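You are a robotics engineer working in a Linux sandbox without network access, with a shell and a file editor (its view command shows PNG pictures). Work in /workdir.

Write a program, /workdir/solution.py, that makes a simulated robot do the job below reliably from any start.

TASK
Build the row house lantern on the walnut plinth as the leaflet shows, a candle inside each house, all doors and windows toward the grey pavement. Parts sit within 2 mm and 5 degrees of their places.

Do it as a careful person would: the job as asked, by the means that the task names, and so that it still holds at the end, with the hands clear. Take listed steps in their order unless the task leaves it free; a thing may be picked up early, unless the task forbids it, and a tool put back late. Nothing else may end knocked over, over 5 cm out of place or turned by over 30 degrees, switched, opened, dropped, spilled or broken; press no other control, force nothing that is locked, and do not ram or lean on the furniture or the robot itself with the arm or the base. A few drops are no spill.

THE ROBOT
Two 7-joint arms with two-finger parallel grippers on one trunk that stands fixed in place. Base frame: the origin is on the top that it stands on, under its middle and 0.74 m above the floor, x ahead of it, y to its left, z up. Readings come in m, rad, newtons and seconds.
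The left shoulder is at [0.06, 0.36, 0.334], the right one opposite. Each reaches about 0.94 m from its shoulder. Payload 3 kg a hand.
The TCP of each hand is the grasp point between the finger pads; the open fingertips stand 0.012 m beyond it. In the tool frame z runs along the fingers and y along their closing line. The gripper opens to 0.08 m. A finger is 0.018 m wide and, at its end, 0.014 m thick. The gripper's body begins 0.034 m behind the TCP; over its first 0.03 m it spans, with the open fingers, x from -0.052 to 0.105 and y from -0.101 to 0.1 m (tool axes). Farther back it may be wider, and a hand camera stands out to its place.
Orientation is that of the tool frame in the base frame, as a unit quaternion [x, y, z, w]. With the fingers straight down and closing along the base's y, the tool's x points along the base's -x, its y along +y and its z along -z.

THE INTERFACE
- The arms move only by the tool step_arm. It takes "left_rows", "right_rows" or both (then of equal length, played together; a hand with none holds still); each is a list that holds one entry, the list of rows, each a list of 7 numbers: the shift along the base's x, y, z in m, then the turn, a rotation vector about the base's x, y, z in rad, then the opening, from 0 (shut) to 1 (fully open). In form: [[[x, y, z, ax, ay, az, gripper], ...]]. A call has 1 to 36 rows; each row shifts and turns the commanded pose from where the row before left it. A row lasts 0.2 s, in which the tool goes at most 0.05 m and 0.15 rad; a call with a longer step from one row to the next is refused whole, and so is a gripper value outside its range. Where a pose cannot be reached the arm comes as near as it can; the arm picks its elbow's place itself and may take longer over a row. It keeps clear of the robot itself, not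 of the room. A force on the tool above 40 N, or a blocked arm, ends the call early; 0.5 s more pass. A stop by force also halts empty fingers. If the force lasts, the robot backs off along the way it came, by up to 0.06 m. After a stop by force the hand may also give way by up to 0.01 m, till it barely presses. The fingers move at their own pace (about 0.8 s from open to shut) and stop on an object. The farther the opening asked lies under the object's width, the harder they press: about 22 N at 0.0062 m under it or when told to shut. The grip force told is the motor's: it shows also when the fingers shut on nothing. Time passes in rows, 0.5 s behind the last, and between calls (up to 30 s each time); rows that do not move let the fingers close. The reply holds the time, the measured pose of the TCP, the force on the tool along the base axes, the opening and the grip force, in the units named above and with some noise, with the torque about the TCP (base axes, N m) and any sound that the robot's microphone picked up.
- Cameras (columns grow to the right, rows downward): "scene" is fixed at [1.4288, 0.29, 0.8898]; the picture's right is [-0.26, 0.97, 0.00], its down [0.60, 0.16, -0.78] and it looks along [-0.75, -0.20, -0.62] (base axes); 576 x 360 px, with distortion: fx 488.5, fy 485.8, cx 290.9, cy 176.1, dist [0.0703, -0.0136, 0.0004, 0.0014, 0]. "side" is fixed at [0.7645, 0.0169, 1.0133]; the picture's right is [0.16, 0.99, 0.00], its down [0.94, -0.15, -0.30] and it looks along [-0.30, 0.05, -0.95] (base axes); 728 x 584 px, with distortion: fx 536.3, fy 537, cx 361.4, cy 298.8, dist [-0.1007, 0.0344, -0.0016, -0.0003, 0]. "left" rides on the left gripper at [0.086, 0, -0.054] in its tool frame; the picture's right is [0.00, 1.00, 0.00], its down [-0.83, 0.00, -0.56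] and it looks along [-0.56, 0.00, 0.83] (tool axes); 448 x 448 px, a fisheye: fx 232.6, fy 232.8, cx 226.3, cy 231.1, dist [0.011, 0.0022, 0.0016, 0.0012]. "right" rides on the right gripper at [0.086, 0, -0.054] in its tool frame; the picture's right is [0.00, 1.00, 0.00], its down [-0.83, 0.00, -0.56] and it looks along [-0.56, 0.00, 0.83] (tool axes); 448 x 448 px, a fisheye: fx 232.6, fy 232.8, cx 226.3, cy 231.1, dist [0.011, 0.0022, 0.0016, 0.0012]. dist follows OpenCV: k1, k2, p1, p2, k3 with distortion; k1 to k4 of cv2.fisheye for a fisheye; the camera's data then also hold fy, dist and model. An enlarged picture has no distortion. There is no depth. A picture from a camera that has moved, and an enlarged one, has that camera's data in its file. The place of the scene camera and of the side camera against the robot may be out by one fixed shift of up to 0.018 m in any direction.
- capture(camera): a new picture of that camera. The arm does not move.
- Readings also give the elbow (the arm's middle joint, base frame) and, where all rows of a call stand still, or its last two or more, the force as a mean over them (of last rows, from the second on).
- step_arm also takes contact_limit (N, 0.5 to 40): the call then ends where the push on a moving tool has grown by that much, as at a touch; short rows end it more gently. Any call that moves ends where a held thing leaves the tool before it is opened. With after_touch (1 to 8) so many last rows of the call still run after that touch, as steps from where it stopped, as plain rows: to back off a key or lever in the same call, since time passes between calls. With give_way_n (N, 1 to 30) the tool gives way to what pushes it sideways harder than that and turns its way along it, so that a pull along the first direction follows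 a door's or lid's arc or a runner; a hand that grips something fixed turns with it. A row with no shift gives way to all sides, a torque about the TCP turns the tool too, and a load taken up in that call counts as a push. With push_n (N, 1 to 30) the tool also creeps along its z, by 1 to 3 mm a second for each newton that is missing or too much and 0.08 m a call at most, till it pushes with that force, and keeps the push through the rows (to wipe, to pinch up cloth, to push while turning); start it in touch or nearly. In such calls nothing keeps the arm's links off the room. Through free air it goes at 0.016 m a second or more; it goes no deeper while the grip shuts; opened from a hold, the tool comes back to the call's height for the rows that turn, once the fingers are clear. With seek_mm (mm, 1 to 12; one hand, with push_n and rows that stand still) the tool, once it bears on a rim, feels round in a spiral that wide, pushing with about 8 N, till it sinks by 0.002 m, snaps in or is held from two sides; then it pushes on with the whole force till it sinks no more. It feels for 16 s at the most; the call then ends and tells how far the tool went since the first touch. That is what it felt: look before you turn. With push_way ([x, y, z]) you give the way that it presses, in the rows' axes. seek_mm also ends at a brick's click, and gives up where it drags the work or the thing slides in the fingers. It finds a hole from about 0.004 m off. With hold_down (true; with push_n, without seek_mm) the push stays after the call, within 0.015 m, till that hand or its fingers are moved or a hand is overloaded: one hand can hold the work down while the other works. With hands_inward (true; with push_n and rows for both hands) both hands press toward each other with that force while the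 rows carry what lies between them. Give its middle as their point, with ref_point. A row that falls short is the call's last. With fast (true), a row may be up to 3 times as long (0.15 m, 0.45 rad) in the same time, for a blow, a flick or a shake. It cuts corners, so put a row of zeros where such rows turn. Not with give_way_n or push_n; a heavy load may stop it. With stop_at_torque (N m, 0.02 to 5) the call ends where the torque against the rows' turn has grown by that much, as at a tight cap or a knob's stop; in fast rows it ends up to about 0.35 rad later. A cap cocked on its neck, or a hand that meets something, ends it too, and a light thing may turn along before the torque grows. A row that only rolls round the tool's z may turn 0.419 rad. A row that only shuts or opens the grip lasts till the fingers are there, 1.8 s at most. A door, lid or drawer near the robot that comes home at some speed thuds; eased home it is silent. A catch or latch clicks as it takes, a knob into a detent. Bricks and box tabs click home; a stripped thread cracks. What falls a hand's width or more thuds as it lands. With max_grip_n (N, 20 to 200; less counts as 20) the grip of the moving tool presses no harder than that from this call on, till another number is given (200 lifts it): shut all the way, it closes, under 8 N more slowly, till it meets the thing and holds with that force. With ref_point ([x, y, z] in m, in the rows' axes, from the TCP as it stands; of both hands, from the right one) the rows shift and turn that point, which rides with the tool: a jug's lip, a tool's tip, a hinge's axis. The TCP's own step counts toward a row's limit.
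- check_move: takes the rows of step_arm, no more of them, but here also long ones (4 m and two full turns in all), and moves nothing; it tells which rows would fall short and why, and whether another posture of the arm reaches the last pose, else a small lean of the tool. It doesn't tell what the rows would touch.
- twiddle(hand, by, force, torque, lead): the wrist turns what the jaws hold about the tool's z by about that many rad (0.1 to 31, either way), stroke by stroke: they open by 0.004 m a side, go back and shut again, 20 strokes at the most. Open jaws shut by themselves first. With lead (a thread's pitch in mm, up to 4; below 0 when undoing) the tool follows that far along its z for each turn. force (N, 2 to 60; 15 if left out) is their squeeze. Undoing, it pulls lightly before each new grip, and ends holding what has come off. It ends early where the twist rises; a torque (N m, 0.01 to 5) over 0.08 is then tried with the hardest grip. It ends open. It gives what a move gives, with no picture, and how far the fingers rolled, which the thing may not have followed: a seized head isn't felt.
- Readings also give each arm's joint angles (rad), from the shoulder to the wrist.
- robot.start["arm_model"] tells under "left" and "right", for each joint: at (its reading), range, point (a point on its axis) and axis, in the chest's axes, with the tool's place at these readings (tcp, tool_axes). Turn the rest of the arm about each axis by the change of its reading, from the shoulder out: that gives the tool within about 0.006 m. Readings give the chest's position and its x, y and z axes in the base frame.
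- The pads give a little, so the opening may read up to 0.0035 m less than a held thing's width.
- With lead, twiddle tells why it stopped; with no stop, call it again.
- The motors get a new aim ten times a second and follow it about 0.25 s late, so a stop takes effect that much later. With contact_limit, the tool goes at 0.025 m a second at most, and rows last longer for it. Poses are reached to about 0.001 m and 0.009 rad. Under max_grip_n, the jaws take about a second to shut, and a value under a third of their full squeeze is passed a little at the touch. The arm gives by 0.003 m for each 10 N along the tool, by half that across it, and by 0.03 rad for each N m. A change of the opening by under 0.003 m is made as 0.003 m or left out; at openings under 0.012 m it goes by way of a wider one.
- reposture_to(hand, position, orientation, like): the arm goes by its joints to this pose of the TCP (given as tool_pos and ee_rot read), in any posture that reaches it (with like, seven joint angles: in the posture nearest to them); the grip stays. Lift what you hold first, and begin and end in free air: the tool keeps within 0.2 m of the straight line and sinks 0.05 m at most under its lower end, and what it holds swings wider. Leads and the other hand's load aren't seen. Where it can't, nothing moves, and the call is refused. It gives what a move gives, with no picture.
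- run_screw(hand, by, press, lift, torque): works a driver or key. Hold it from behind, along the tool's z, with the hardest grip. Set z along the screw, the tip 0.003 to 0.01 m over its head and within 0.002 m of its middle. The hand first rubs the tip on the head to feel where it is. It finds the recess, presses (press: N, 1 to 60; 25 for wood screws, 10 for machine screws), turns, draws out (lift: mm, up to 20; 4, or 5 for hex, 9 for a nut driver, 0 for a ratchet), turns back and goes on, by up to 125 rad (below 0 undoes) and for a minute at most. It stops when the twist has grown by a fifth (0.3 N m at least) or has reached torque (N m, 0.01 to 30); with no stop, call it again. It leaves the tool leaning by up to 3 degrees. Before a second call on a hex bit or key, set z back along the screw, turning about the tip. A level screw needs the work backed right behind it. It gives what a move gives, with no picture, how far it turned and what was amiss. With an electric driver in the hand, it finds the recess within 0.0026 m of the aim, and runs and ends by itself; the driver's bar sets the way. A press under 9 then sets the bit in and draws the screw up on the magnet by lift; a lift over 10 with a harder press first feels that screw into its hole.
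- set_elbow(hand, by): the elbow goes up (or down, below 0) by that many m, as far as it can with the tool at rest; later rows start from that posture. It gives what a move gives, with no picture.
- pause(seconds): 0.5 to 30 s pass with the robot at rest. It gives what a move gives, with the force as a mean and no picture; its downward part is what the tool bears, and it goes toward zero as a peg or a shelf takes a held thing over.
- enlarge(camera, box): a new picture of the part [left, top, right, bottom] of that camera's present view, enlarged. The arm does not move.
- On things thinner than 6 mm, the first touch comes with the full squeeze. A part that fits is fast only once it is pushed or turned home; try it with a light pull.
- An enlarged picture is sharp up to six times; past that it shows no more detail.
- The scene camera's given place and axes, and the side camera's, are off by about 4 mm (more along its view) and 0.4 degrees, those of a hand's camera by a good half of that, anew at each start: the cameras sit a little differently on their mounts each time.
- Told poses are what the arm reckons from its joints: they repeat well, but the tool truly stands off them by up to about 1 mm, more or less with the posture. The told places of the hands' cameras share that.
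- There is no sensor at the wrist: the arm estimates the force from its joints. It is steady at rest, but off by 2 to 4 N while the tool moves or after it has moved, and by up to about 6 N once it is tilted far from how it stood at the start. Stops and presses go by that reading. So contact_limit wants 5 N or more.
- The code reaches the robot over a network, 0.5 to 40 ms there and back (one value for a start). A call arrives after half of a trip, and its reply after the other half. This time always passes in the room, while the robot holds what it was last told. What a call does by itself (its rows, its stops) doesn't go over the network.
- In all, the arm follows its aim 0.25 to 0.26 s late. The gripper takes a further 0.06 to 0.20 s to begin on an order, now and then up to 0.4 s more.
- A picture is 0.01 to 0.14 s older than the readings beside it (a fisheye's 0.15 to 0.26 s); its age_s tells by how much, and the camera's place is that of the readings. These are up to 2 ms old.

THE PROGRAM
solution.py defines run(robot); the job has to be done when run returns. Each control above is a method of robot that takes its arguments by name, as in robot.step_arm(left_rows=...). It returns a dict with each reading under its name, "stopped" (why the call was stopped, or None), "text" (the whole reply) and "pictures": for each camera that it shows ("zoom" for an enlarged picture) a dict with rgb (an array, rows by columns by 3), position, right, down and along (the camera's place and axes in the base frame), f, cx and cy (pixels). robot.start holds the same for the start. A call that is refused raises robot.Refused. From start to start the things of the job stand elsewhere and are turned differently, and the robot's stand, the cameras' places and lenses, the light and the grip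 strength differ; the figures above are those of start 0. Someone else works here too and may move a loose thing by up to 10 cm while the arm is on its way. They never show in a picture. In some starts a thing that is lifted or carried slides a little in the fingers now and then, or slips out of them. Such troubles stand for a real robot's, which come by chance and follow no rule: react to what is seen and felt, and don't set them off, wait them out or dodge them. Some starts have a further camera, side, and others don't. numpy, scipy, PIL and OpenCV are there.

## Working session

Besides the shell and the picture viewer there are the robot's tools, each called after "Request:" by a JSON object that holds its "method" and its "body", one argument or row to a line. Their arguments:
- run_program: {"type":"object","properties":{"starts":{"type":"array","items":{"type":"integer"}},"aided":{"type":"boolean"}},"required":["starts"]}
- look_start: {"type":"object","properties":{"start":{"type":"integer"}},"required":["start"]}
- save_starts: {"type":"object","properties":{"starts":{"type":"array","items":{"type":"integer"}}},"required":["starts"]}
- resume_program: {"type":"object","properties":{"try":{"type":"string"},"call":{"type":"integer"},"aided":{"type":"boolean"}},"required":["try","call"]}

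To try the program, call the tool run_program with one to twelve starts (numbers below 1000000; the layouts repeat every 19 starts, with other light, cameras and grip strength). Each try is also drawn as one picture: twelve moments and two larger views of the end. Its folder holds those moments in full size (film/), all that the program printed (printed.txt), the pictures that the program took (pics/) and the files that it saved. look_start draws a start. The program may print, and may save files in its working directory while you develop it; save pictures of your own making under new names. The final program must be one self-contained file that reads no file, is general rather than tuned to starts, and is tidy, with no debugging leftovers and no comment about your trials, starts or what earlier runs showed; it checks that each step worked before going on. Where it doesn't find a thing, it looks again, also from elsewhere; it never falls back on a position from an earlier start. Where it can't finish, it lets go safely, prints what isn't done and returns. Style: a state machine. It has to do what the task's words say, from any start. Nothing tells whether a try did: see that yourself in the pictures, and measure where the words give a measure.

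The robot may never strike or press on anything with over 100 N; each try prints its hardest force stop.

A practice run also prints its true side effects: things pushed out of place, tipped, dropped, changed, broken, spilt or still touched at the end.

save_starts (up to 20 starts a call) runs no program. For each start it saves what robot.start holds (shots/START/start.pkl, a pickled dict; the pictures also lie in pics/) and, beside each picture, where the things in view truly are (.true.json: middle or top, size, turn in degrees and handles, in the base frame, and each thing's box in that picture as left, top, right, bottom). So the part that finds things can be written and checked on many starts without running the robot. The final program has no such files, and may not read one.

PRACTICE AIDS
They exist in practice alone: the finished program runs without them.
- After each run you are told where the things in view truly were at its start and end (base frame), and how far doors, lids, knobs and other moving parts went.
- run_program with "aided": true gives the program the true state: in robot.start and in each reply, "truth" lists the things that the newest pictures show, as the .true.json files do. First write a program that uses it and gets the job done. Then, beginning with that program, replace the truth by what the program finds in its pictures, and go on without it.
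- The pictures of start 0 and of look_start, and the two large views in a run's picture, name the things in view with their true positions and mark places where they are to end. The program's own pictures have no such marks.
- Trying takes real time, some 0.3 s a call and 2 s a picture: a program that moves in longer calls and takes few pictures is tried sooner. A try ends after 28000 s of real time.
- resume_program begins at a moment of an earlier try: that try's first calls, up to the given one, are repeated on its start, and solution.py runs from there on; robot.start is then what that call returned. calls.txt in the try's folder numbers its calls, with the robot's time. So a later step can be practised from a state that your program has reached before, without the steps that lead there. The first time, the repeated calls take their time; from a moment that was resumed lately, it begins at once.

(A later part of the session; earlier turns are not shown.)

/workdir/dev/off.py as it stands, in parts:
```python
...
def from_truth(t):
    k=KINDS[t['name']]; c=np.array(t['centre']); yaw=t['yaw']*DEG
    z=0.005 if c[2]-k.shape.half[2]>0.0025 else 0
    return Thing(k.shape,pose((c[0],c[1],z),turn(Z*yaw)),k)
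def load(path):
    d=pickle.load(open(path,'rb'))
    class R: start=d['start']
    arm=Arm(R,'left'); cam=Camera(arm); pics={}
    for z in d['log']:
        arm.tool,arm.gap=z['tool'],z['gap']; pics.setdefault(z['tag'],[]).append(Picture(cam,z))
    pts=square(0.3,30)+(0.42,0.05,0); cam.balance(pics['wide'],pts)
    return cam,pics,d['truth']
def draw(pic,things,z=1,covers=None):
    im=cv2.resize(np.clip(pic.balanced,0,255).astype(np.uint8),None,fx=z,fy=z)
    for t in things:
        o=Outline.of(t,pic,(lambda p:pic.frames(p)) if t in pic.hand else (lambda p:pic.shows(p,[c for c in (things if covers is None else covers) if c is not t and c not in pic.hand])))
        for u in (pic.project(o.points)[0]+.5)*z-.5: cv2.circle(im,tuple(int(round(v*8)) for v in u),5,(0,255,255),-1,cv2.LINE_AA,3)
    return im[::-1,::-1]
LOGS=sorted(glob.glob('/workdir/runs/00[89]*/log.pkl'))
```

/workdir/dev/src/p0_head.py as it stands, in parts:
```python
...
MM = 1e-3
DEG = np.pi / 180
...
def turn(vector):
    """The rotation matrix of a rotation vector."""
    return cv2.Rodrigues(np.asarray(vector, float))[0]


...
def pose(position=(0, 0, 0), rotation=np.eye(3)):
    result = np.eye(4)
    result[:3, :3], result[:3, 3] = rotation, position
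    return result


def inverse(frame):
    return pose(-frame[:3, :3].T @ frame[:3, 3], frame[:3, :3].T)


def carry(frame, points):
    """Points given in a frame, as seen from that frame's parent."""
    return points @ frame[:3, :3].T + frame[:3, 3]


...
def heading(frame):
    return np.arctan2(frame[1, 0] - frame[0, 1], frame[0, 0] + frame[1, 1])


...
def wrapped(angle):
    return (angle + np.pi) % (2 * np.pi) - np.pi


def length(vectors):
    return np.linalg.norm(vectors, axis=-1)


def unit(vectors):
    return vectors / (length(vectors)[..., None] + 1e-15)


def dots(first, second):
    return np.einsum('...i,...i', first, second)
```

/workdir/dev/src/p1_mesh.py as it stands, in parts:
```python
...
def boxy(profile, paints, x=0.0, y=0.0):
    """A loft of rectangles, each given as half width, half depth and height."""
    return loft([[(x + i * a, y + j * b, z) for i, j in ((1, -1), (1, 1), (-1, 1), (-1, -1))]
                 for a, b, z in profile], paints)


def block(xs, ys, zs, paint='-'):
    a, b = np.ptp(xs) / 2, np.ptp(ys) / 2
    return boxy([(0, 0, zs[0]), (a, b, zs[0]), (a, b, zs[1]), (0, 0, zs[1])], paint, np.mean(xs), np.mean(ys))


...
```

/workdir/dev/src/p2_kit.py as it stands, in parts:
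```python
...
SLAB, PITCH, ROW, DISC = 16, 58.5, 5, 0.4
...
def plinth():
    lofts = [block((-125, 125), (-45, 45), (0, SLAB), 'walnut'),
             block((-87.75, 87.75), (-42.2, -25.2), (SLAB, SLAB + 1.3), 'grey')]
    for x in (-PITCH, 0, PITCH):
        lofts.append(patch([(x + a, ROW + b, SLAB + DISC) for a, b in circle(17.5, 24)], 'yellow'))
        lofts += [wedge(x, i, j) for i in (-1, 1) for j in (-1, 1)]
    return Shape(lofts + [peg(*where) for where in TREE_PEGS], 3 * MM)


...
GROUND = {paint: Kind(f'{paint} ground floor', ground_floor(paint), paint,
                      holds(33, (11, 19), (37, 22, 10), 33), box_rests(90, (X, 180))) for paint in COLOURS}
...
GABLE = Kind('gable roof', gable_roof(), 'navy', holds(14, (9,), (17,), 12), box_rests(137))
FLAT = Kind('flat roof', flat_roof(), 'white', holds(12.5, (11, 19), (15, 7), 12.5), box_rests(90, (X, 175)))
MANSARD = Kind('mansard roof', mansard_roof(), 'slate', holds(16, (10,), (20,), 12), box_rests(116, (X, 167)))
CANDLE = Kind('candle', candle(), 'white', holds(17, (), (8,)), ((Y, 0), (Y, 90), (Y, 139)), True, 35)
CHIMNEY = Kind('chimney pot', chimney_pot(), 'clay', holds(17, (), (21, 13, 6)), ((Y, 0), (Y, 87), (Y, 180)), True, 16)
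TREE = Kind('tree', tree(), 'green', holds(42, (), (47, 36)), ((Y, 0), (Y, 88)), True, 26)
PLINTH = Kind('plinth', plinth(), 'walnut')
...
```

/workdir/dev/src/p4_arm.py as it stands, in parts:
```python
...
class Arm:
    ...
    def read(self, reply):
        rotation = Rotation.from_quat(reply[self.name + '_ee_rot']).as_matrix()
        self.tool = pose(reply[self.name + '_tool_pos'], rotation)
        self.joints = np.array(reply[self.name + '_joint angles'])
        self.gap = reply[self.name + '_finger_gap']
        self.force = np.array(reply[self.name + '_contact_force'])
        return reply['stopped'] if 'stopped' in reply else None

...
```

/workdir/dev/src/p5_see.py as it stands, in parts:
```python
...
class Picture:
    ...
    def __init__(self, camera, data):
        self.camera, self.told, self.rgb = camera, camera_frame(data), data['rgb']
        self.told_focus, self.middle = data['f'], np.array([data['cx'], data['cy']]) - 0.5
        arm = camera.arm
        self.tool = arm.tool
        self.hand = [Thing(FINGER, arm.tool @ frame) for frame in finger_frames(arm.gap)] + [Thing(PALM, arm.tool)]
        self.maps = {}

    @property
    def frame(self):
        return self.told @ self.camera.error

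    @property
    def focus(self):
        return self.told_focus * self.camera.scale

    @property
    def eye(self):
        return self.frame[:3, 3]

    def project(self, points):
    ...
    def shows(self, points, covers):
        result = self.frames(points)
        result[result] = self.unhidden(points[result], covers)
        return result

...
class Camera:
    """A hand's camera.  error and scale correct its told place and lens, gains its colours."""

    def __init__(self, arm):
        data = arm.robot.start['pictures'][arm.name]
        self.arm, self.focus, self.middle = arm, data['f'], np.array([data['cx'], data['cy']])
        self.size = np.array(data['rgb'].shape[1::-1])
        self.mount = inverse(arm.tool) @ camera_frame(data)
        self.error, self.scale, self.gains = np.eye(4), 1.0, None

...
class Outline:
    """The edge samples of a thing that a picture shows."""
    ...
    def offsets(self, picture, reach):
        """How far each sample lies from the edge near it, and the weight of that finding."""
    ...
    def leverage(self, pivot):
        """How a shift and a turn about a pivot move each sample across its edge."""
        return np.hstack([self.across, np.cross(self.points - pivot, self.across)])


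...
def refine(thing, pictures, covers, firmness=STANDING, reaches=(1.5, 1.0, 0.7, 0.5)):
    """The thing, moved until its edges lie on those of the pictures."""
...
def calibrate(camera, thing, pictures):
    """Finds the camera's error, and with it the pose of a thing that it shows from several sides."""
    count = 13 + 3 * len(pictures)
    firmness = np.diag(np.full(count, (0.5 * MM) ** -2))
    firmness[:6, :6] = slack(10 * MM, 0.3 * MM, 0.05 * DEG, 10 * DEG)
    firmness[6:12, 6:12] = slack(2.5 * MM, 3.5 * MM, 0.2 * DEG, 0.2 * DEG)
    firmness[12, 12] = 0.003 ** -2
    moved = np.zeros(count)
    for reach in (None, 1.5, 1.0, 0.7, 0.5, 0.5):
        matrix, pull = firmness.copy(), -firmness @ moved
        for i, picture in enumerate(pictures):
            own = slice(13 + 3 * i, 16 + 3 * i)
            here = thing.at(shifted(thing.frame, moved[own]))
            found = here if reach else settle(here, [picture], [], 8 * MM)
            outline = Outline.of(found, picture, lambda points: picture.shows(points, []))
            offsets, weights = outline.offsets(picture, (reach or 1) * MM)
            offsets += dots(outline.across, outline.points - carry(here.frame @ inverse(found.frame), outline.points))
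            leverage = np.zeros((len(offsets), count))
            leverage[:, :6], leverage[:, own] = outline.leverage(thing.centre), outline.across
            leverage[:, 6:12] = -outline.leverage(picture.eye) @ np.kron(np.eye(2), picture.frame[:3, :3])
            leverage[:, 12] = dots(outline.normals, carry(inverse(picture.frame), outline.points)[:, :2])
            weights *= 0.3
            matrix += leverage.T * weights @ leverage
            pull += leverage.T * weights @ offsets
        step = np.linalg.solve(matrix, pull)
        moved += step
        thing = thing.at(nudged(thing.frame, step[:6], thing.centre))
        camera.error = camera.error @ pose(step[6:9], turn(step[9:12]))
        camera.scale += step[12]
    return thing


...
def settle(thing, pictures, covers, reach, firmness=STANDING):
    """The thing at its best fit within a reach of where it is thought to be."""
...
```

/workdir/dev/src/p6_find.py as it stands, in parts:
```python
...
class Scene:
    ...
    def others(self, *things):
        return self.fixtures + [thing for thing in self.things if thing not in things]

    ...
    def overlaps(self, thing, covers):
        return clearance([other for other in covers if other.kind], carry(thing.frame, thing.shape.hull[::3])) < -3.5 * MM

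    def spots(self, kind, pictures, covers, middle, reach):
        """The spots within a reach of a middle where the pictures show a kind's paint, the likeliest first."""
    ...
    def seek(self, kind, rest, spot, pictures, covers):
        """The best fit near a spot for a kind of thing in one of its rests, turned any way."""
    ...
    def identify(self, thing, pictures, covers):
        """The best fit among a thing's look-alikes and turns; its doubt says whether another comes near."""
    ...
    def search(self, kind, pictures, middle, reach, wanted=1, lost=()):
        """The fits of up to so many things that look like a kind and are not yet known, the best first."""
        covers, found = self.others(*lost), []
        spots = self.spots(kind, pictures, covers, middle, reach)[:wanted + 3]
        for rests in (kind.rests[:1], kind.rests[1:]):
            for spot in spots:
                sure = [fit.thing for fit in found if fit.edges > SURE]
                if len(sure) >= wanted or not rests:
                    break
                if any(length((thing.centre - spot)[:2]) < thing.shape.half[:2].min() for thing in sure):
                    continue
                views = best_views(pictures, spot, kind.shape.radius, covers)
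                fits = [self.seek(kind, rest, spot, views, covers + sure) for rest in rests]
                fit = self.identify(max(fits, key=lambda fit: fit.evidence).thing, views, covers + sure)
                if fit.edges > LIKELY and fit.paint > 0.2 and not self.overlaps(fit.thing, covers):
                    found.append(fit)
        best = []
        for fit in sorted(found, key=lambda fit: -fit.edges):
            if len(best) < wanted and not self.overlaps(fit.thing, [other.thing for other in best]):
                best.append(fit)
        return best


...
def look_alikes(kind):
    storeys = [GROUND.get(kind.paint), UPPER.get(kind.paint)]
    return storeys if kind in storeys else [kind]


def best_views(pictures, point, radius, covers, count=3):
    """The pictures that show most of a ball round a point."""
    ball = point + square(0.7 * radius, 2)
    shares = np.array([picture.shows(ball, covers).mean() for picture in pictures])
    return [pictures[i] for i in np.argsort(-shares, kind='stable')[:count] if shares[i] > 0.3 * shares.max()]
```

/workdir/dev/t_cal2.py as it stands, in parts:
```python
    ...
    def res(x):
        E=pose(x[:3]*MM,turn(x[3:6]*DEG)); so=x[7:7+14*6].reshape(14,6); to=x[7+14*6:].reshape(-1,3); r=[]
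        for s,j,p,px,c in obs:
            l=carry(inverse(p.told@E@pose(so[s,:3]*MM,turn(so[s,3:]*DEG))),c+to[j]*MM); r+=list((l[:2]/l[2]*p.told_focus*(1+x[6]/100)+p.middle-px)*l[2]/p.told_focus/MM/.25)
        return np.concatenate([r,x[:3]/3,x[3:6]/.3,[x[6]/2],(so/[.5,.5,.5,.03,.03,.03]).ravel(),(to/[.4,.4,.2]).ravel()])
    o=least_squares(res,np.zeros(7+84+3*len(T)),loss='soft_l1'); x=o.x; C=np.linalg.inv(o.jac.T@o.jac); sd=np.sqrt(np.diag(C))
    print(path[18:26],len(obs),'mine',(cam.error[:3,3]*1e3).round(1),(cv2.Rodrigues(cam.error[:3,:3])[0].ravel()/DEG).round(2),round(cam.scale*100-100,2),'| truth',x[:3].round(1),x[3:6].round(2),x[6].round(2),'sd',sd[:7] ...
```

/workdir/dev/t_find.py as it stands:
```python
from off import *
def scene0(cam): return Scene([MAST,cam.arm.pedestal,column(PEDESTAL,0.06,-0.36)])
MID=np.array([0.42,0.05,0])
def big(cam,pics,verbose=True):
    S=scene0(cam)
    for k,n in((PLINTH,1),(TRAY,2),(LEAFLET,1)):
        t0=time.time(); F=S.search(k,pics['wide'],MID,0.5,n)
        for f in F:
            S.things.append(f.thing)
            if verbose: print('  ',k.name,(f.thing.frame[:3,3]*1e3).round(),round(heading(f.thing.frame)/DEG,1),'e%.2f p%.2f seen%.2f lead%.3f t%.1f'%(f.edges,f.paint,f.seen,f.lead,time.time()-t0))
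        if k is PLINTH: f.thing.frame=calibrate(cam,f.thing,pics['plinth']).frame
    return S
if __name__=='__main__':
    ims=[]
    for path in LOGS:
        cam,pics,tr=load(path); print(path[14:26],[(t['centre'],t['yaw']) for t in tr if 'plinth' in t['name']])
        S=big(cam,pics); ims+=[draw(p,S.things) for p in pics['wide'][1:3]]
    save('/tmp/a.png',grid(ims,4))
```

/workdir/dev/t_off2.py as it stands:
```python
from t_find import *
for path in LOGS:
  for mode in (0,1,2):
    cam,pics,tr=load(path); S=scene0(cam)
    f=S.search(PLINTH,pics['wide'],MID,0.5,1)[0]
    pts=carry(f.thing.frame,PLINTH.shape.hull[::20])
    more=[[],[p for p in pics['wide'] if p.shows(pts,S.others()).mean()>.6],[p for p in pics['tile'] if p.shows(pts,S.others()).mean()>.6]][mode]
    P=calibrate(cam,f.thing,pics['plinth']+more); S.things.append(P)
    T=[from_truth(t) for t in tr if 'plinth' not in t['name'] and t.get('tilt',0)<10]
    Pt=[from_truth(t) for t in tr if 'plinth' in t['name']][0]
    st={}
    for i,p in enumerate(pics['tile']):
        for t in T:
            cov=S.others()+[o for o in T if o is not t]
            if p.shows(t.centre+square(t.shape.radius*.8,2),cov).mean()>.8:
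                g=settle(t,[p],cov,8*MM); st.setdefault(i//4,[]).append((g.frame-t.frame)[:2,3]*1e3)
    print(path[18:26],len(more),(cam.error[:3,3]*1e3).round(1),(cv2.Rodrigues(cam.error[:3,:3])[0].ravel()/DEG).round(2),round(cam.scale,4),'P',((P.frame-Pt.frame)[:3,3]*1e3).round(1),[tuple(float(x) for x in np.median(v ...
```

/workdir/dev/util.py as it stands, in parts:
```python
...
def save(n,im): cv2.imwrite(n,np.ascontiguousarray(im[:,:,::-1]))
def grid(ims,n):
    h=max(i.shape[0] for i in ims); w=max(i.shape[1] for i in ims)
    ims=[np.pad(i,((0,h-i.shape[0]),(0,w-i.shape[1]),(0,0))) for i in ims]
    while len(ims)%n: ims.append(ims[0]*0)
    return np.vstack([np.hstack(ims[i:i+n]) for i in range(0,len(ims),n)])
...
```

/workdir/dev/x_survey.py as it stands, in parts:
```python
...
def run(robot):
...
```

```bash
cd /workdir/dev; cat > t_pl.py <<'E'
from t_find import *
TC={'start15':([-2.2,-1.1,-1.],[.12,.03,.02]),'start10':([2.4,2.4,-2.8],[-.24,.15,.06]),'start13':([-.6,-1.7,.7],[.11,.21,-.1]),'start24':([-.1,1.3,-4.3],[-.22,.13,.08]),'start3':([-1.8,-3,-.6],[-.03,.01,-.25]),'start8':([-1.6,1.3,-2.3],[-.27,-.05,.15])}
def truecal(cam,path):
    a,b=TC[path.split('/')[3][4:]]; cam.error=pose(np.array(a)*MM,turn(np.array(b)*DEG))
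if __name__=='__main__':
  res={}; ims=[]
  for path in LOGS:
    cam,pics,tr=load(path); truecal(cam,path)
    Pt=[from_truth(t) for t in tr if 'plinth' in t['name']][0]
    for p in pics['plinth']:
        g=settle(Pt,[p],[],4*MM); g=refine(g,[p],[])
        o=Outline.of(g,p,lambda x:p.shows(x,[])); off,w=o.offsets(p,1.5*MM); loc=carry(inverse(g.frame),o.points)*1e3; ac=o.across@g.frame[:3,:3]; eye=carry(inverse(g.frame),p.eye)*1e3
        for l,a,x,ww in zip(loc,ac,off,w):
            if ww<.3*w.max(): continue
            if abs(l[0])>124.9 and abs(l[1])>44.9: key='vert'; n=np.array([np.sign(l[0]),np.sign(l[1]),0])/1.414
            elif abs(l[0])>124.9: n=X*np.sign(l[0]); key='end '+('top' if l[2]>8 else 'foot')+(' facing' if (eye-l)@n>0 else ' away')
            elif abs(l[1])>44.9: n=Y*np.sign(l[1]); key='side '+('top' if l[2]>8 else 'foot')+(' facing' if (eye-l)@n>0 else ' away')
            elif l[1]<-25 and abs(l[0])>87.7 and abs(l[0])<88: n=X*np.sign(l[0]); key='pave end'
            elif l[1]<-42 and abs(l[0])<88: n=-Y; key='pave front'
            elif l[1]<-25 and abs(l[0])<88: n=Y; key='pave back'
            elif abs(l[2]-SLAB-DISC)<.01: n=unit(np.array([l[0]-PITCH*round(l[0]/PITCH),l[1]-ROW,0])); key='disc'
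            else: continue
            if abs(a@n)>.5: res.setdefault(key,[]).append(x/(a@n)*1e3)
    ims.append(draw(pics['plinth'][3],[g],2))
  for k,v in sorted(res.items()): print(k,len(v),np.percentile(v,[25,50,75]).round(2))
  save('/tmp/a.png',grid([cv2.resize(np.ascontiguousarray(pics['plinth'][3].rgb[::-1,::-1]),None,fx=2,fy=2,interpolation=cv2.INTER_CUBIC),ims[-1]],2))
E
python3 t_pl.py
```

```text
disc 2716 [-0.35 -0.11  0.08]
end foot facing 209 [-0.25 -0.19 -0.07]
end top away 431 [-0.8  -0.55 -0.23]
end top facing 147 [-0.48  0.32  0.47]
pave back 2224 [-0.11  0.06  0.24]
pave end 334 [-0.57 -0.48 -0.29]
pave front 1893 [-0.04  0.09  0.24]
side foot facing 844 [-0.55 -0.4  -0.25]
side top away 1567 [-0.62 -0.46 -0.23]
side top facing 1034 [-0.06  0.05  0.33]
vert 53 [-0.64 -0.4  -0.19]
```

View /tmp/a.png

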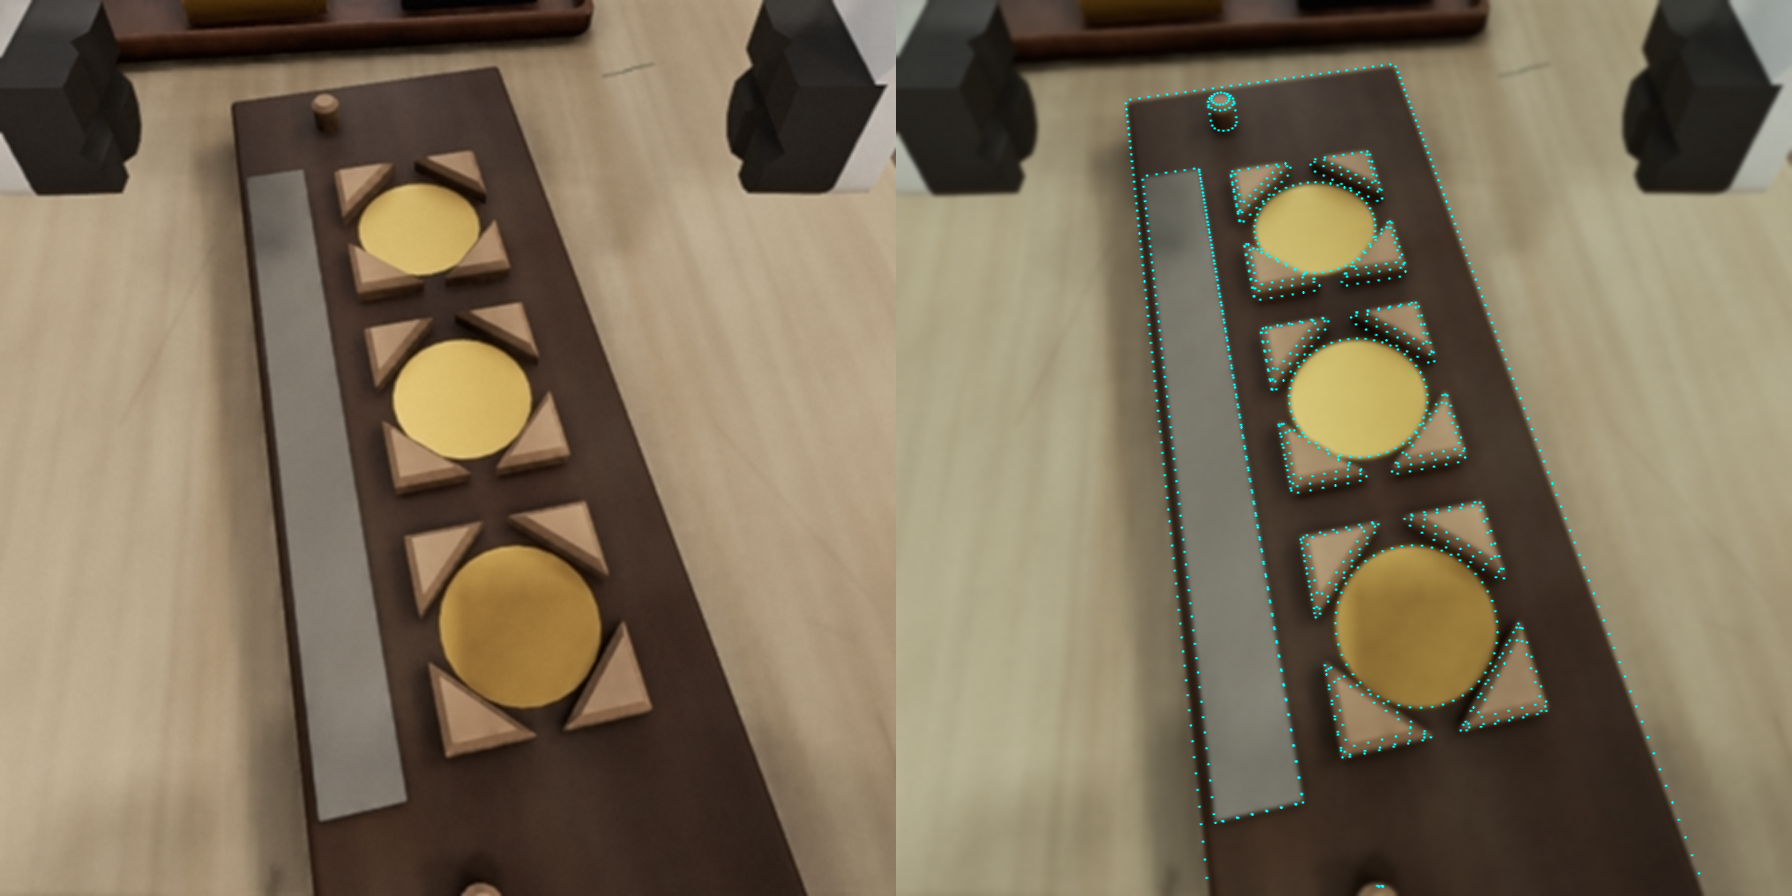

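```bash
cd /workdir/dev; python3 - <<'E'
p='src/p5_see.py'; s=open(p).read()
s=s.replace("self.told_focus, self.middle = data['f']","self.focus, self.middle = data['f']")
s=s.replace('''    @property
    def focus(self):
        return self.told_focus * self.camera.scale

''','')
s=s.replace("error and scale correct its told place and lens, gains its colours","error corrects its told place, gains its colours")
s=s.replace("self.error, self.scale, self.gains = np.eye(4), 1.0, None","self.error, self.gains = np.eye(4), None")
s=s.replace("count = 13 + 3 * len(pictures)","count = 12 + 3 * len(pictures)").replace("    firmness[12, 12] = 0.003 ** -2\n","").replace("slice(13 + 3 * i, 16 + 3 * i)","slice(12 + 3 * i, 15 + 3 * i)")
s=s.replace("            leverage[:, 12] = dots(outline.normals, carry(inverse(picture.frame), outline.points)[:, :2])\n","").replace("        camera.scale += step[12]\n","")
open(p,'w').write(s)
p='src/p2_kit.py'; s=open(p).read()
s=s.replace('''    lofts = [block((-125, 125), (-45, 45), (0, SLAB), 'walnut'),
             block((-87.75, 87.75), (-42.2, -25.2), (SLAB, SLAB + 1.3), 'grey')]''','''    rounding = [(1.4, 0), (0.3, 0.5), (0, 1.6), (0, SLAB - 1.6), (0.3, SLAB - 0.5), (1.4, SLAB)]
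    lofts = [boxy([(0, 0, 0), *((125 - inset, 45 - inset, z) for inset, z in rounding), (0, 0, SLAB)], 'walnut'),
             block((-87.3, 87.3), (-42.2, -25.2), (SLAB, SLAB + 1.3), 'grey')]''')
open(p,'w').write(s)
E
sed -i 's/,round(cam.scale,4)//; s/,round(cam.scale\*100-100,2)//; s/told_focus/focus/g' t_off2.py t_cal2.py; sed -i "s/^  save.*//" t_pl.py; python3 t_pl.py; python3 t_off2.py
```

```text
disc 2679 [-0.33 -0.1   0.08]
end foot facing 209 [-0.07 -0.01  0.04]
end top away 126 [-0.03  0.06  0.11]
pave back 2158 [-0.07  0.08  0.26]
pave front 3404 [-0.17  0.02  0.15]
side foot facing 670 [-0.31 -0.19 -0.03]
side top away 704 [-0.19 -0.12 -0.07]
vert 44 [-0.61 -0.45 -0.17]
start15/ 0 [-2.2 -1.1 -1.7] [0.1  0.05 0.07] P [ 0.6 -0.6  0.1] [(-0.5, -0.3), (-0.7, -0.0)]
start15/ 3 [-2.  -1.  -1.8] [0.18 0.01 0.01] P [ 0.4 -0.4  0. ] [(-0.1, -0.3), (-0.1, -0.2)]
start15/ 3 [-2.1 -1.  -1.6] [0.16 0.04 0.  ] P [ 0.5 -0.5  0.1] [(-0.3, -0.3), (-0.3, -0.3)]
start10/ 0 [ 1.3  5.3 -1.1] [0.42 0.51 0.5 ] P [-1.  -0.1 -0. ] [(1.7, -1.8), (1.4, -3.4), (-0.6, -2.2), (-2.0, -3.2)]
start10/ 4 [ 2.4  3.  -2.3] [-0.14  0.19  0.16] P [-1.3 -0.3  0. ] [(-0.6, -0.2), (-0.3, -0.3), (-0.4, -0.2), (-0.7, -0.7)]
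start10/ 3 [ 3.2  2.7 -2.6] [-0.21  0.08  0.04] P [-1.1 -0.  -0. ] [(-0.7, 0.0), (-0.5, 0.2), (-0.2, 0.0), (-0.6, -0.2)]
start13/ 0 [-0.2 -2.9 -0.1] [-0.13  0.23  0.08] P [-0.5 -0.8  0.1] [(-1.9, -1.5), (-1.1, -0.9), (-1.5, -0.2), (-0.9, -0.2)]
start13/ 3 [ 0.1 -2.7 -0.4] [0.   0.17 0.02] P [-0.7 -0.7  0. ] [(-0.7, -1.2), (-0.2, -1.0), (-0.6, -0.8), (-0.4, -0.9)]
start13/ 3 [-0.  -2.9 -0.2] [-0.05  0.21  0.02] P [-0.6 -0.8  0.1] [(-1.0, -1.3), (-0.5, -1.0), (-0.8, -0.7), (-0.7, -0.8)]
start24/ 0 [-0.1  2.7 -3.3] [ 0.28  0.13 -0.02] P [ 1.  -0.4 -0.1] [(3.5, 0.1), (2.7, -1.3), (2.4, -2.4), (1.2, -2.8)]
start24/ 4 [ 0.1  1.5 -4.1] [-0.05  0.06  0.07] P [ 1.1 -0.6 -0. ] [(1.7, 0.0), (1.6, -0.4), (1.3, -0.6), (1.0, -0.9)]
start24/ 3 [ 0.7  0.7 -3.8] [-0.19 -0.01  0.01] P [ 1.3 -0.3 -0.1] [(1.3, 0.3), (1.1, -0.1), (1.3, -0.0), (0.9, -0.4)]
start3/l 0 [-1.3 -3.9 -1.4] [-0.22 -0.04  0.06] P [-0.9  0.1  0.1] [(-1.9, -1.0), (-0.3, -1.0), (-1.7, 0.4), (-0.5, 0.5)]
start3/l 4 [-1.3 -3.9 -1.5] [-0.14 -0.06 -0.23] P [-0.9 -0.1  0.1] [(-0.6, -0.4), (-0.0, -0.4), (-0.5, -0.2), (-0.0, -0.2)]
start3/l 3 [-1.7 -3.8 -1.8] [-0.18  0.04 -0.16] P [-1.  -0.   0.1] [(-1.0, -1.2), (-0.3, -0.7), (-1.3, -0.1), (-0.5, 0.1)]
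start8/l 0 [-1.6  1.1 -2.8] [-0.2  -0.02  0.04] P [ 1.2 -0.4 -0. ] [(0.9, -0.9), (0.7, -0.5), (0.4, -1.1), (0.6, -0.8)]
start8/l 4 [-1.5  0.9 -3. ] [-0.2  -0.1   0.13] P [ 1.1 -0.5 -0. ] [(1.0, -0.4), (1.6, -0.4), (0.9, -0.7), (1.2, -0.9)]
start8/l 3 [-1.7  0.9 -3.3] [-0.23 -0.04  0.12] P [ 1.  -0.4 -0. ] [(0.8, -0.9), (1.2, -0.5), (0.3, -0.8), (0.9, -0.7)]
```

```bash
cd /workdir/dev; python3 - <<'E'
s=open('t_find.py').read()
s=s.replace("f.thing.frame=calibrate(cam,f.thing,pics['plinth']).frame","f.thing.frame=calibrate(cam,f.thing,pics['plinth']+[p for p in pics['tile']+pics['wide'] if p.shows(carry(f.thing.frame,PLINTH.shape.hull[::20]),S.fixtures).mean()>.6]).frame")
open('t_find.py','w').write(s)
p='src/p6_find.py'; s=open(p).read()
s=s.replace("fit.paint > 0.2 and","fit.paint > 0.1 and")
open(p,'w').write(s)
E
cat > t_find3.py <<'E'
from t_find import *
ORDER=[(GROUND['teal'],3),(GROUND['yellow'],2),(GROUND['red'],2),(FLAT,1),(GABLE,1),(MANSARD,1),(TREE,2),(CANDLE,3),(CHIMNEY,2)]
for path in [LOGS[int(i)] for i in sys.argv[1:]]:
    cam,pics,tr=load(path); print(path[14:26]); t0=time.time()
    S=big(cam,pics,False); T=[from_truth(t) for t in tr]
    print('  big',[t.kind.name for t in S.things],'%.0fs'%(time.time()-t0))
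    for k,n in ORDER:
        t1=time.time(); cov=S.others(); line=''; F=[]
        for sp in S.spots(k,pics['tile'],cov,MID,.5)[:n+4]:
            v=best_views(pics['tile'],sp,k.shape.radius,cov,2)
            f=S.seek(k,k.rests[0],sp,v,cov); f=S.identify(f.thing,v,cov)
            t=min(T,key=lambda t:length(t.centre-f.thing.centre)); d=length((t.frame-f.thing.frame)[:3,3])*1e3
            ok=t.kind in look_alikes(k) and d<8 or k is TREE and f.edges>.5
            dy=wrapped(heading(t.frame)-heading(f.thing.frame))/DEG*(not k.spun)
            if ok: line+=' | OK%s d%.1f y%.0f e%.2f p%.2f l%.0f'%('' if t.kind is f.thing.kind or k is TREE else ' WRONG',d if k is not TREE else 0,dy,f.edges,f.paint,min(999,f.lead*1e3)); F.append(f)
            else: line+=' | %s e%.2f p%.2f'%('ov' if S.overlaps(f.thing,cov) else 'x',f.edges,f.paint)
        for f in F:
            if not S.overlaps(f.thing,S.others()): S.things.append(f.thing)
        print('  ',k.paint,'MISSING' if len(F)<n else '','%.1fs'%(time.time()-t1),line)
E
(python3 t_find3.py 1 2 > /tmp/o1 & python3 t_find3.py 3 5 > /tmp/o2; wait; cat /tmp/o1 /tmp/o2)
```

```text
009_start10/
  big ['plinth', 'tray', 'tray', 'leaflet'] 35s
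   teal  5.9s  | x e0.22 p0.19 | OK d0.8 y0 e0.64 p0.60 l61 | OK d0.2 y-0 e0.65 p0.66 l80 | OK d0.7 y-1 e0.68 p0.64 l42 | ov e0.13 p0.18 | ov e0.03 p0.17 | x e0.14 p0.15
   yellow  4.9s  | x e0.06 p0.57 | x e0.05 p0.25 | x e0.10 p0.25 | x e0.12 p0.25 | OK d0.5 y0 e0.70 p0.68 l35 | OK d0.6 y0 e0.69 p0.66 l43
   red  3.7s  | OK d0.2 y-0 e0.66 p0.45 l119 | OK d0.2 y-0 e0.66 p0.45 l117 | ov e0.74 p0.12 | x e0.15 p0.06
   white  2.6s  | x e0.11 p0.96 | OK d1.0 y0 e0.60 p0.83 l262 | x e0.24 p0.60 | ov e0.19 p0.90 | ov e0.57 p0.95
   navy  1.6s  | OK d0.5 y0 e0.62 p0.87 l12 | x e0.23 p0.63
   slate  3.0s  | x e0.19 p0.89 | OK d0.9 y0 e0.65 p0.70 l60 | ov e0.33 p0.62 | ov e0.31 p0.89 | ov e0.20 p0.92
   green  1.1s  | OK d0.0 y0 e0.57 p0.87 l999 | OK d0.0 y-0 e0.52 p0.81 l999 | ov e0.17 p0.27 | ov e0.21 p0.31 | ov e0.24 p0.10 | x e0.09 p0.08
   white MISSING 0.7s  | x e0.07 p0.94 | ov e0.18 p0.90 | ov e0.33 p0.81 | ov e0.30 p0.81 | ov e0.30 p0.84 | OK d0.7 y-0 e0.70 p0.87 l999 | OK d0.5 y0 e0.70 p0.83 l999
   clay  0.9s  | OK d0.5 y0 e0.65 p0.80 l999 | OK d0.5 y-0 e0.71 p0.59 l999 | x e0.12 p0.25 | x e0.11 p0.31 | x e0.10 p0.30 | x e0.06 p0.30
009_start13/
  big ['plinth', 'tray', 'tray', 'leaflet'] 16s
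   teal  7.2s  | x e0.13 p0.21 | OK d1.3 y0 e0.58 p0.65 l31 | OK d1.0 y0 e0.59 p0.57 l46 | OK d1.4 y-1 e0.63 p0.49 l17 | ov e0.28 p0.20 | ov e0.13 p0.15 | ov e0.10 p0.17
   yellow  6.1s  | x e0.25 p0.78 | x e0.05 p0.37 | x e0.08 p0.32 | x e0.07 p0.34 | OK d1.0 y0 e0.58 p0.65 l55 | OK d1.3 y0 e0.64 p0.58 l20
   red  2.9s  | OK d1.2 y-180 e0.59 p0.60 l23 | OK d1.1 y-0 e0.61 p0.51 l87 | OK d0.9 y-0 e0.62 p0.52 l27
   white  2.6s  | x e0.23 p0.99 | OK d1.4 y1 e0.58 p0.82 l251 | x e0.26 p0.45 | ov e0.44 p0.99 | ov e0.51 p0.95
   navy  1.4s  | OK d1.3 y0 e0.61 p0.88 l9 | x e0.35 p0.48
   slate  2.4s  | OK d1.4 y0 e0.61 p0.74 l39 | x e0.31 p0.85 | ov e0.13 p0.90 | ov e0.06 p0.89 | ov e0.32 p0.53
   green  0.8s  | OK d0.0 y0 e0.58 p0.88 l999 | OK d0.0 y0 e0.51 p0.86 l999 | ov e0.22 p0.30 | ov e0.26 p0.30 | x e0.05 p0.15 | ov e0.20 p0.08
   white MISSING 1.0s  | x e0.11 p0.92 | ov e0.17 p0.91 | ov e0.30 p0.83 | ov e0.28 p0.82 | ov e0.22 p0.68 | OK d0.8 y0 e0.69 p0.80 l999 | OK d1.3 y0 e0.76 p0.70 l999
   clay  1.1s  | OK d0.8 y0 e0.56 p0.86 l999 | OK d1.5 y0 e0.61 p0.76 l999 | x e0.04 p0.39 | x e0.09 p0.34 | ov e0.75 p0.66 | x e0.10 p0.31
009_start24/
  big ['plinth', 'tray', 'tray', 'leaflet'] 38s
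   teal  5.3s  | x e0.18 p0.30 | OK d1.4 y0 e0.57 p0.66 l55 | OK d1.0 y0 e0.58 p0.65 l43 | OK d1.5 y-0 e0.61 p0.63 l40 | ov e0.29 p0.20 | x e0.20 p0.19 | ov e0.18 p0.13
   yellow  5.1s  | x e0.26 p0.79 | x e0.03 p0.34 | x e0.13 p0.25 | x e0.13 p0.26 | OK d1.3 y-180 e0.61 p0.77 l37 | OK d1.9 y-0 e0.62 p0.66 l41
   red  3.7s  | OK d1.5 y4 e0.45 p0.50 l65 | OK d1.4 y0 e0.61 p0.49 l107 | OK d1.4 y0 e0.60 p0.47 l26 | x e0.10 p0.04
   white  2.8s  | x e0.22 p0.87 | OK d0.7 y-0 e0.56 p0.82 l255 | x e0.24 p0.59 | ov e0.54 p0.96 | ov e0.40 p0.88
   navy  1.4s  | OK d1.1 y1 e0.59 p0.88 l10 | x e0.38 p0.49
   slate  3.4s  | OK d1.5 y1 e0.62 p0.71 l49 | x e0.26 p0.89 | ov e0.17 p0.90 | ov e0.33 p0.57 | ov e0.22 p0.82
   green MISSING 1.4s  | x e0.49 p0.85 | OK d0.0 y0 e0.56 p0.91 l999 | ov e0.22 p0.29 | ov e0.23 p0.31 | ov e0.22 p0.09 | x e0.02 p0.07
   white MISSING 1.3s  | x e0.07 p0.94 | ov e0.16 p0.90 | ov e0.24 p0.87 | ov e0.30 p0.85 | OK d1.4 y-0 e0.80 p0.81 l999 | OK d1.9 y-0 e0.72 p0.83 l999 | ov e0.26 p0.70
   clay  1.5s  | OK d1.4 y-0 e0.61 p0.87 l999 | OK d1.1 y0 e0.59 p0.56 l999 | x e0.13 p0.23 | x e0.11 p0.17 | x e0.06 p0.20 | x e0.13 p0.13
009_start8/l
  big ['plinth', 'tray', 'tray', 'leaflet'] 24s
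   teal  5.5s  | x e0.23 p0.24 | OK d1.5 y0 e0.61 p0.61 l45 | OK d1.5 y0 e0.63 p0.55 l70 | OK d1.5 y-180 e0.72 p0.67 l7 | x e0.18 p0.19 | ov e0.11 p0.18 | ov e0.04 p0.17
   yellow  5.7s  | x e0.25 p0.85 | x e0.09 p0.33 | x e0.17 p0.21 | x e0.14 p0.25 | OK d0.9 y0 e0.62 p0.59 l79 | OK d1.9 y0 e0.67 p0.64 l36
   red  3.5s  | OK d1.9 y-0 e0.62 p0.42 l101 | OK d2.0 y-0 e0.62 p0.42 l101 | OK d1.5 y-0 e0.62 p0.42 l80
   white  1.9s  | x e0.25 p1.00 | OK d0.7 y0 e0.60 p0.82 l252 | x e0.28 p0.66 | ov e0.51 p0.97 | ov e0.54 p0.96
   navy  1.1s  | OK d1.2 y0 e0.66 p0.87 l9 | x e0.27 p0.30
   slate  2.1s  | OK d0.8 y0 e0.64 p0.64 l54 | x e0.31 p0.90 | ov e0.16 p0.91 | ov e0.10 p0.90 | ov e0.33 p0.56
   green  0.6s  | OK d0.0 y0 e0.63 p0.92 l999 | OK d0.0 y-0 e0.58 p0.84 l999 | ov e0.25 p0.30 | ov e0.24 p0.27 | x e0.05 p0.10 | ov e0.22 p0.09
   white  0.6s  | x e0.11 p0.93 | ov e0.18 p0.91 | ov e0.31 p0.84 | ov e0.27 p0.84 | OK d1.3 y0 e0.80 p0.88 l999 | OK d1.4 y-0 e0.79 p0.83 l999 | OK d0.5 y0 e0.79 p0.80 l999
   clay  0.7s  | OK d1.0 y0 e0.64 p0.62 l999 | x e0.11 p0.31 | OK d2.0 y0 e0.70 p0.38 l999 | x e0.13 p0.41 | x e0.12 p0.18 | x e0.05 p0.15
```

```bash
cd /workdir/dev; cat > /tmp/pr.py <<'E'
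import sys; sys.path.insert(0,'/workdir/dev')
from t_find import *
import cProfile,pstats
cam,pics,tr=load(LOGS[1])
cProfile.run('big(cam,pics)','/tmp/prof'); pstats.Stats('/tmp/prof').sort_stats('cumtime').print_stats(16)
E
python3 /tmp/pr.py | cut -c1-150; nproc; python3 -c "import numpy; numpy.show_config()" | grep -i -A3 '"blas"' | head; env | grep -i thread
```

```text
   plinth [408.  17.  -0.] -92.3 e0.45 p0.68 seen10.48 lead1.858 t3.5
   tray [601. 246.   0.] -135.0 e0.73 p0.73 seen3.33 lead0.338 t1.3
   tray [ 190. -163.    0.] -135.0 e0.67 p0.35 seen2.75 lead0.314 t1.3
   leaflet [246. 156.   0.] 38.9 e0.72 p0.78 seen2.99 leadinf t0.5
Mon Dec 28 21:23:33 2026    /tmp/prof

         1161198 function calls (1161164 primitive calls) in 6.755 seconds

   Ordered by: cumulative time
   List reduced from 320 to 16 due to restriction <16>

   ncalls  tottime  percall  cumtime  percall filename:lineno(function)
        1    0.000    0.000    6.756    6.756 {built-in method builtins.exec}
        1    0.000    0.000    6.755    6.755 <string>:1(<module>)
        1    0.000    0.000    6.755    6.755 /workdir/dev/t_find.py:4(big)
        3    0.000    0.000    5.383    1.794 /workdir/dev/src/p6_find.py:79(search)
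       49    0.027    0.001    4.870    0.099 /workdir/dev/src/p5_see.py:235(sweep)
        5    0.001    0.000    3.804    0.761 /workdir/dev/src/p6_find.py:47(seek)
       28    0.001    0.000    2.785    0.099 /workdir/dev/src/p5_see.py:353(settle)
     1232    0.066    0.000    2.490    0.002 /workdir/dev/src/p5_see.py:177(of)
        9    0.000    0.000    2.079    0.231 /workdir/dev/src/p6_find.py:60(readings)
      918    0.419    0.000    2.013    0.002 /workdir/dev/src/p5_see.py:221(paint_response)
     2150    1.454    0.001    1.764    0.001 /workdir/dev/src/p1_mesh.py:105(hides)
      918    0.281    0.000    1.542    0.002 /workdir/dev/src/p5_see.py:189(response)
        5    0.000    0.000    1.437    0.287 /workdir/dev/src/p6_find.py:69(identify)
        1    0.032    0.032    1.361    1.361 /workdir/dev/src/p5_see.py:309(calibrate)
     2202    0.088    0.000    1.324    0.001 /workdir/dev/src/p5_see.py:66(unhidden)
     1232    0.046    0.000    1.308    0.001 /workdir/dev/src/p1_mesh.py:114(edges_seen)


2
    "blas": {
      "name": "scipy-openblas",
      "found": true,
      "version": "0.3.30",
numpy/__config__.py:155: UserWarning: Install `pyyaml` for better output
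  warnings.warn("Install `pyyaml` for better output", stacklevel=1)
```

```bash
cd /workdir; ls dev/src; grep -n "scale" dev/src/p5_see.py | head; grep -n "bool(kind.pads)\|fit.paint >" dev/src/p6_find.py; cat dev/util.py | head -40
```

```text
p0_head.py
p1_mesh.py
p2_kit.py
p3_world.py
p4_arm.py
p5_see.py
p6_find.py
25:        height = self.floor(spot) * bool(kind.pads) - (kind.shape.vertices @ rotation[2]).min()
55:        shifts[:, 2] = (self.floor(spot + shifts) - self.floor(spot)) * bool(kind.pads)
93:                if fit.edges > LIKELY and fit.paint > 0.1 and not self.overlaps(fit.thing, covers):
import json,glob,pickle,numpy as np,cv2
np.set_printoptions(precision=4,suppress=True,linewidth=200)
def truth(s):
    th={}
    for f in sorted(glob.glob(f'/workdir/shots/{s}/pics/*.true.json')):
        for t in json.load(open(f))['things']:
            th[(t['name'],tuple(t['centre']))]=t
    return list(th.values())
def start(s): return pickle.load(open(f'/workdir/shots/{s}/start.pkl','rb'))
def loadpic(path):
    path=path.replace('.png','').replace('.json','')
    d=json.load(open(path+'.json'))
    for k in ('position','right','down','along','dist'):
        if k in d: d[k]=np.array(d[k],float)
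    d['rgb']=cv2.imread(path+'.png')[:,:,::-1].copy()
    return d
def project(p,P):
    P=np.asarray(P,float)-p['position']
    x,y,z=P@p['right'],P@p['down'],P@p['along']
    fy=p.get('fy',p['f']); m=p.get('model')
    if m=='fisheye':
        r=np.hypot(x,y)+1e-12; t=np.arctan2(r,z); k=p['dist']; t2=t*t
        td=t*(1+t2*(k[0]+t2*(k[1]+t2*(k[2]+t2*k[3])))); a,b=x/r*td,y/r*td
    else:
        a,b=x/z,y/z
        if m=='radial':
            k1,k2,p1,p2,k3=p['dist']; r2=a*a+b*b; g=1+r2*(k1+r2*(k2+r2*k3))
            a,b=a*g+2*p1*a*b+p2*(r2+2*a*a),b*g+p1*(r2+2*b*b)+2*p2*a*b
    return np.stack([p['cx']+p['f']*a,p['cy']+fy*b],-1)
def ortho(p,x0,x1,y0,y1,z,res):
    xs=np.arange(x1,x0,-res); ys=np.arange(y1,y0,-res)
    X,Y=np.meshgrid(xs,ys,indexing='ij')
    uv=project(p,np.stack([X,Y,X*0+z],-1)).astype(np.float32)
    return cv2.remap(p['rgb'],uv[...,0],uv[...,1],cv2.INTER_LINEAR)
def save(n,im): cv2.imwrite(n,np.ascontiguousarray(im[:,:,::-1]))
def grid(ims,n):
    h=max(i.shape[0] for i in ims); w=max(i.shape[1] for i in ims)
    ims=[np.pad(i,((0,h-i.shape[0]),(0,w-i.shape[1]),(0,0))) for i in ims]
    while len(ims)%n: ims.append(ims[0]*0)
    return np.vstack([np.hstack(ims[i:i+n]) for i in range(0,len(ims),n)])
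```

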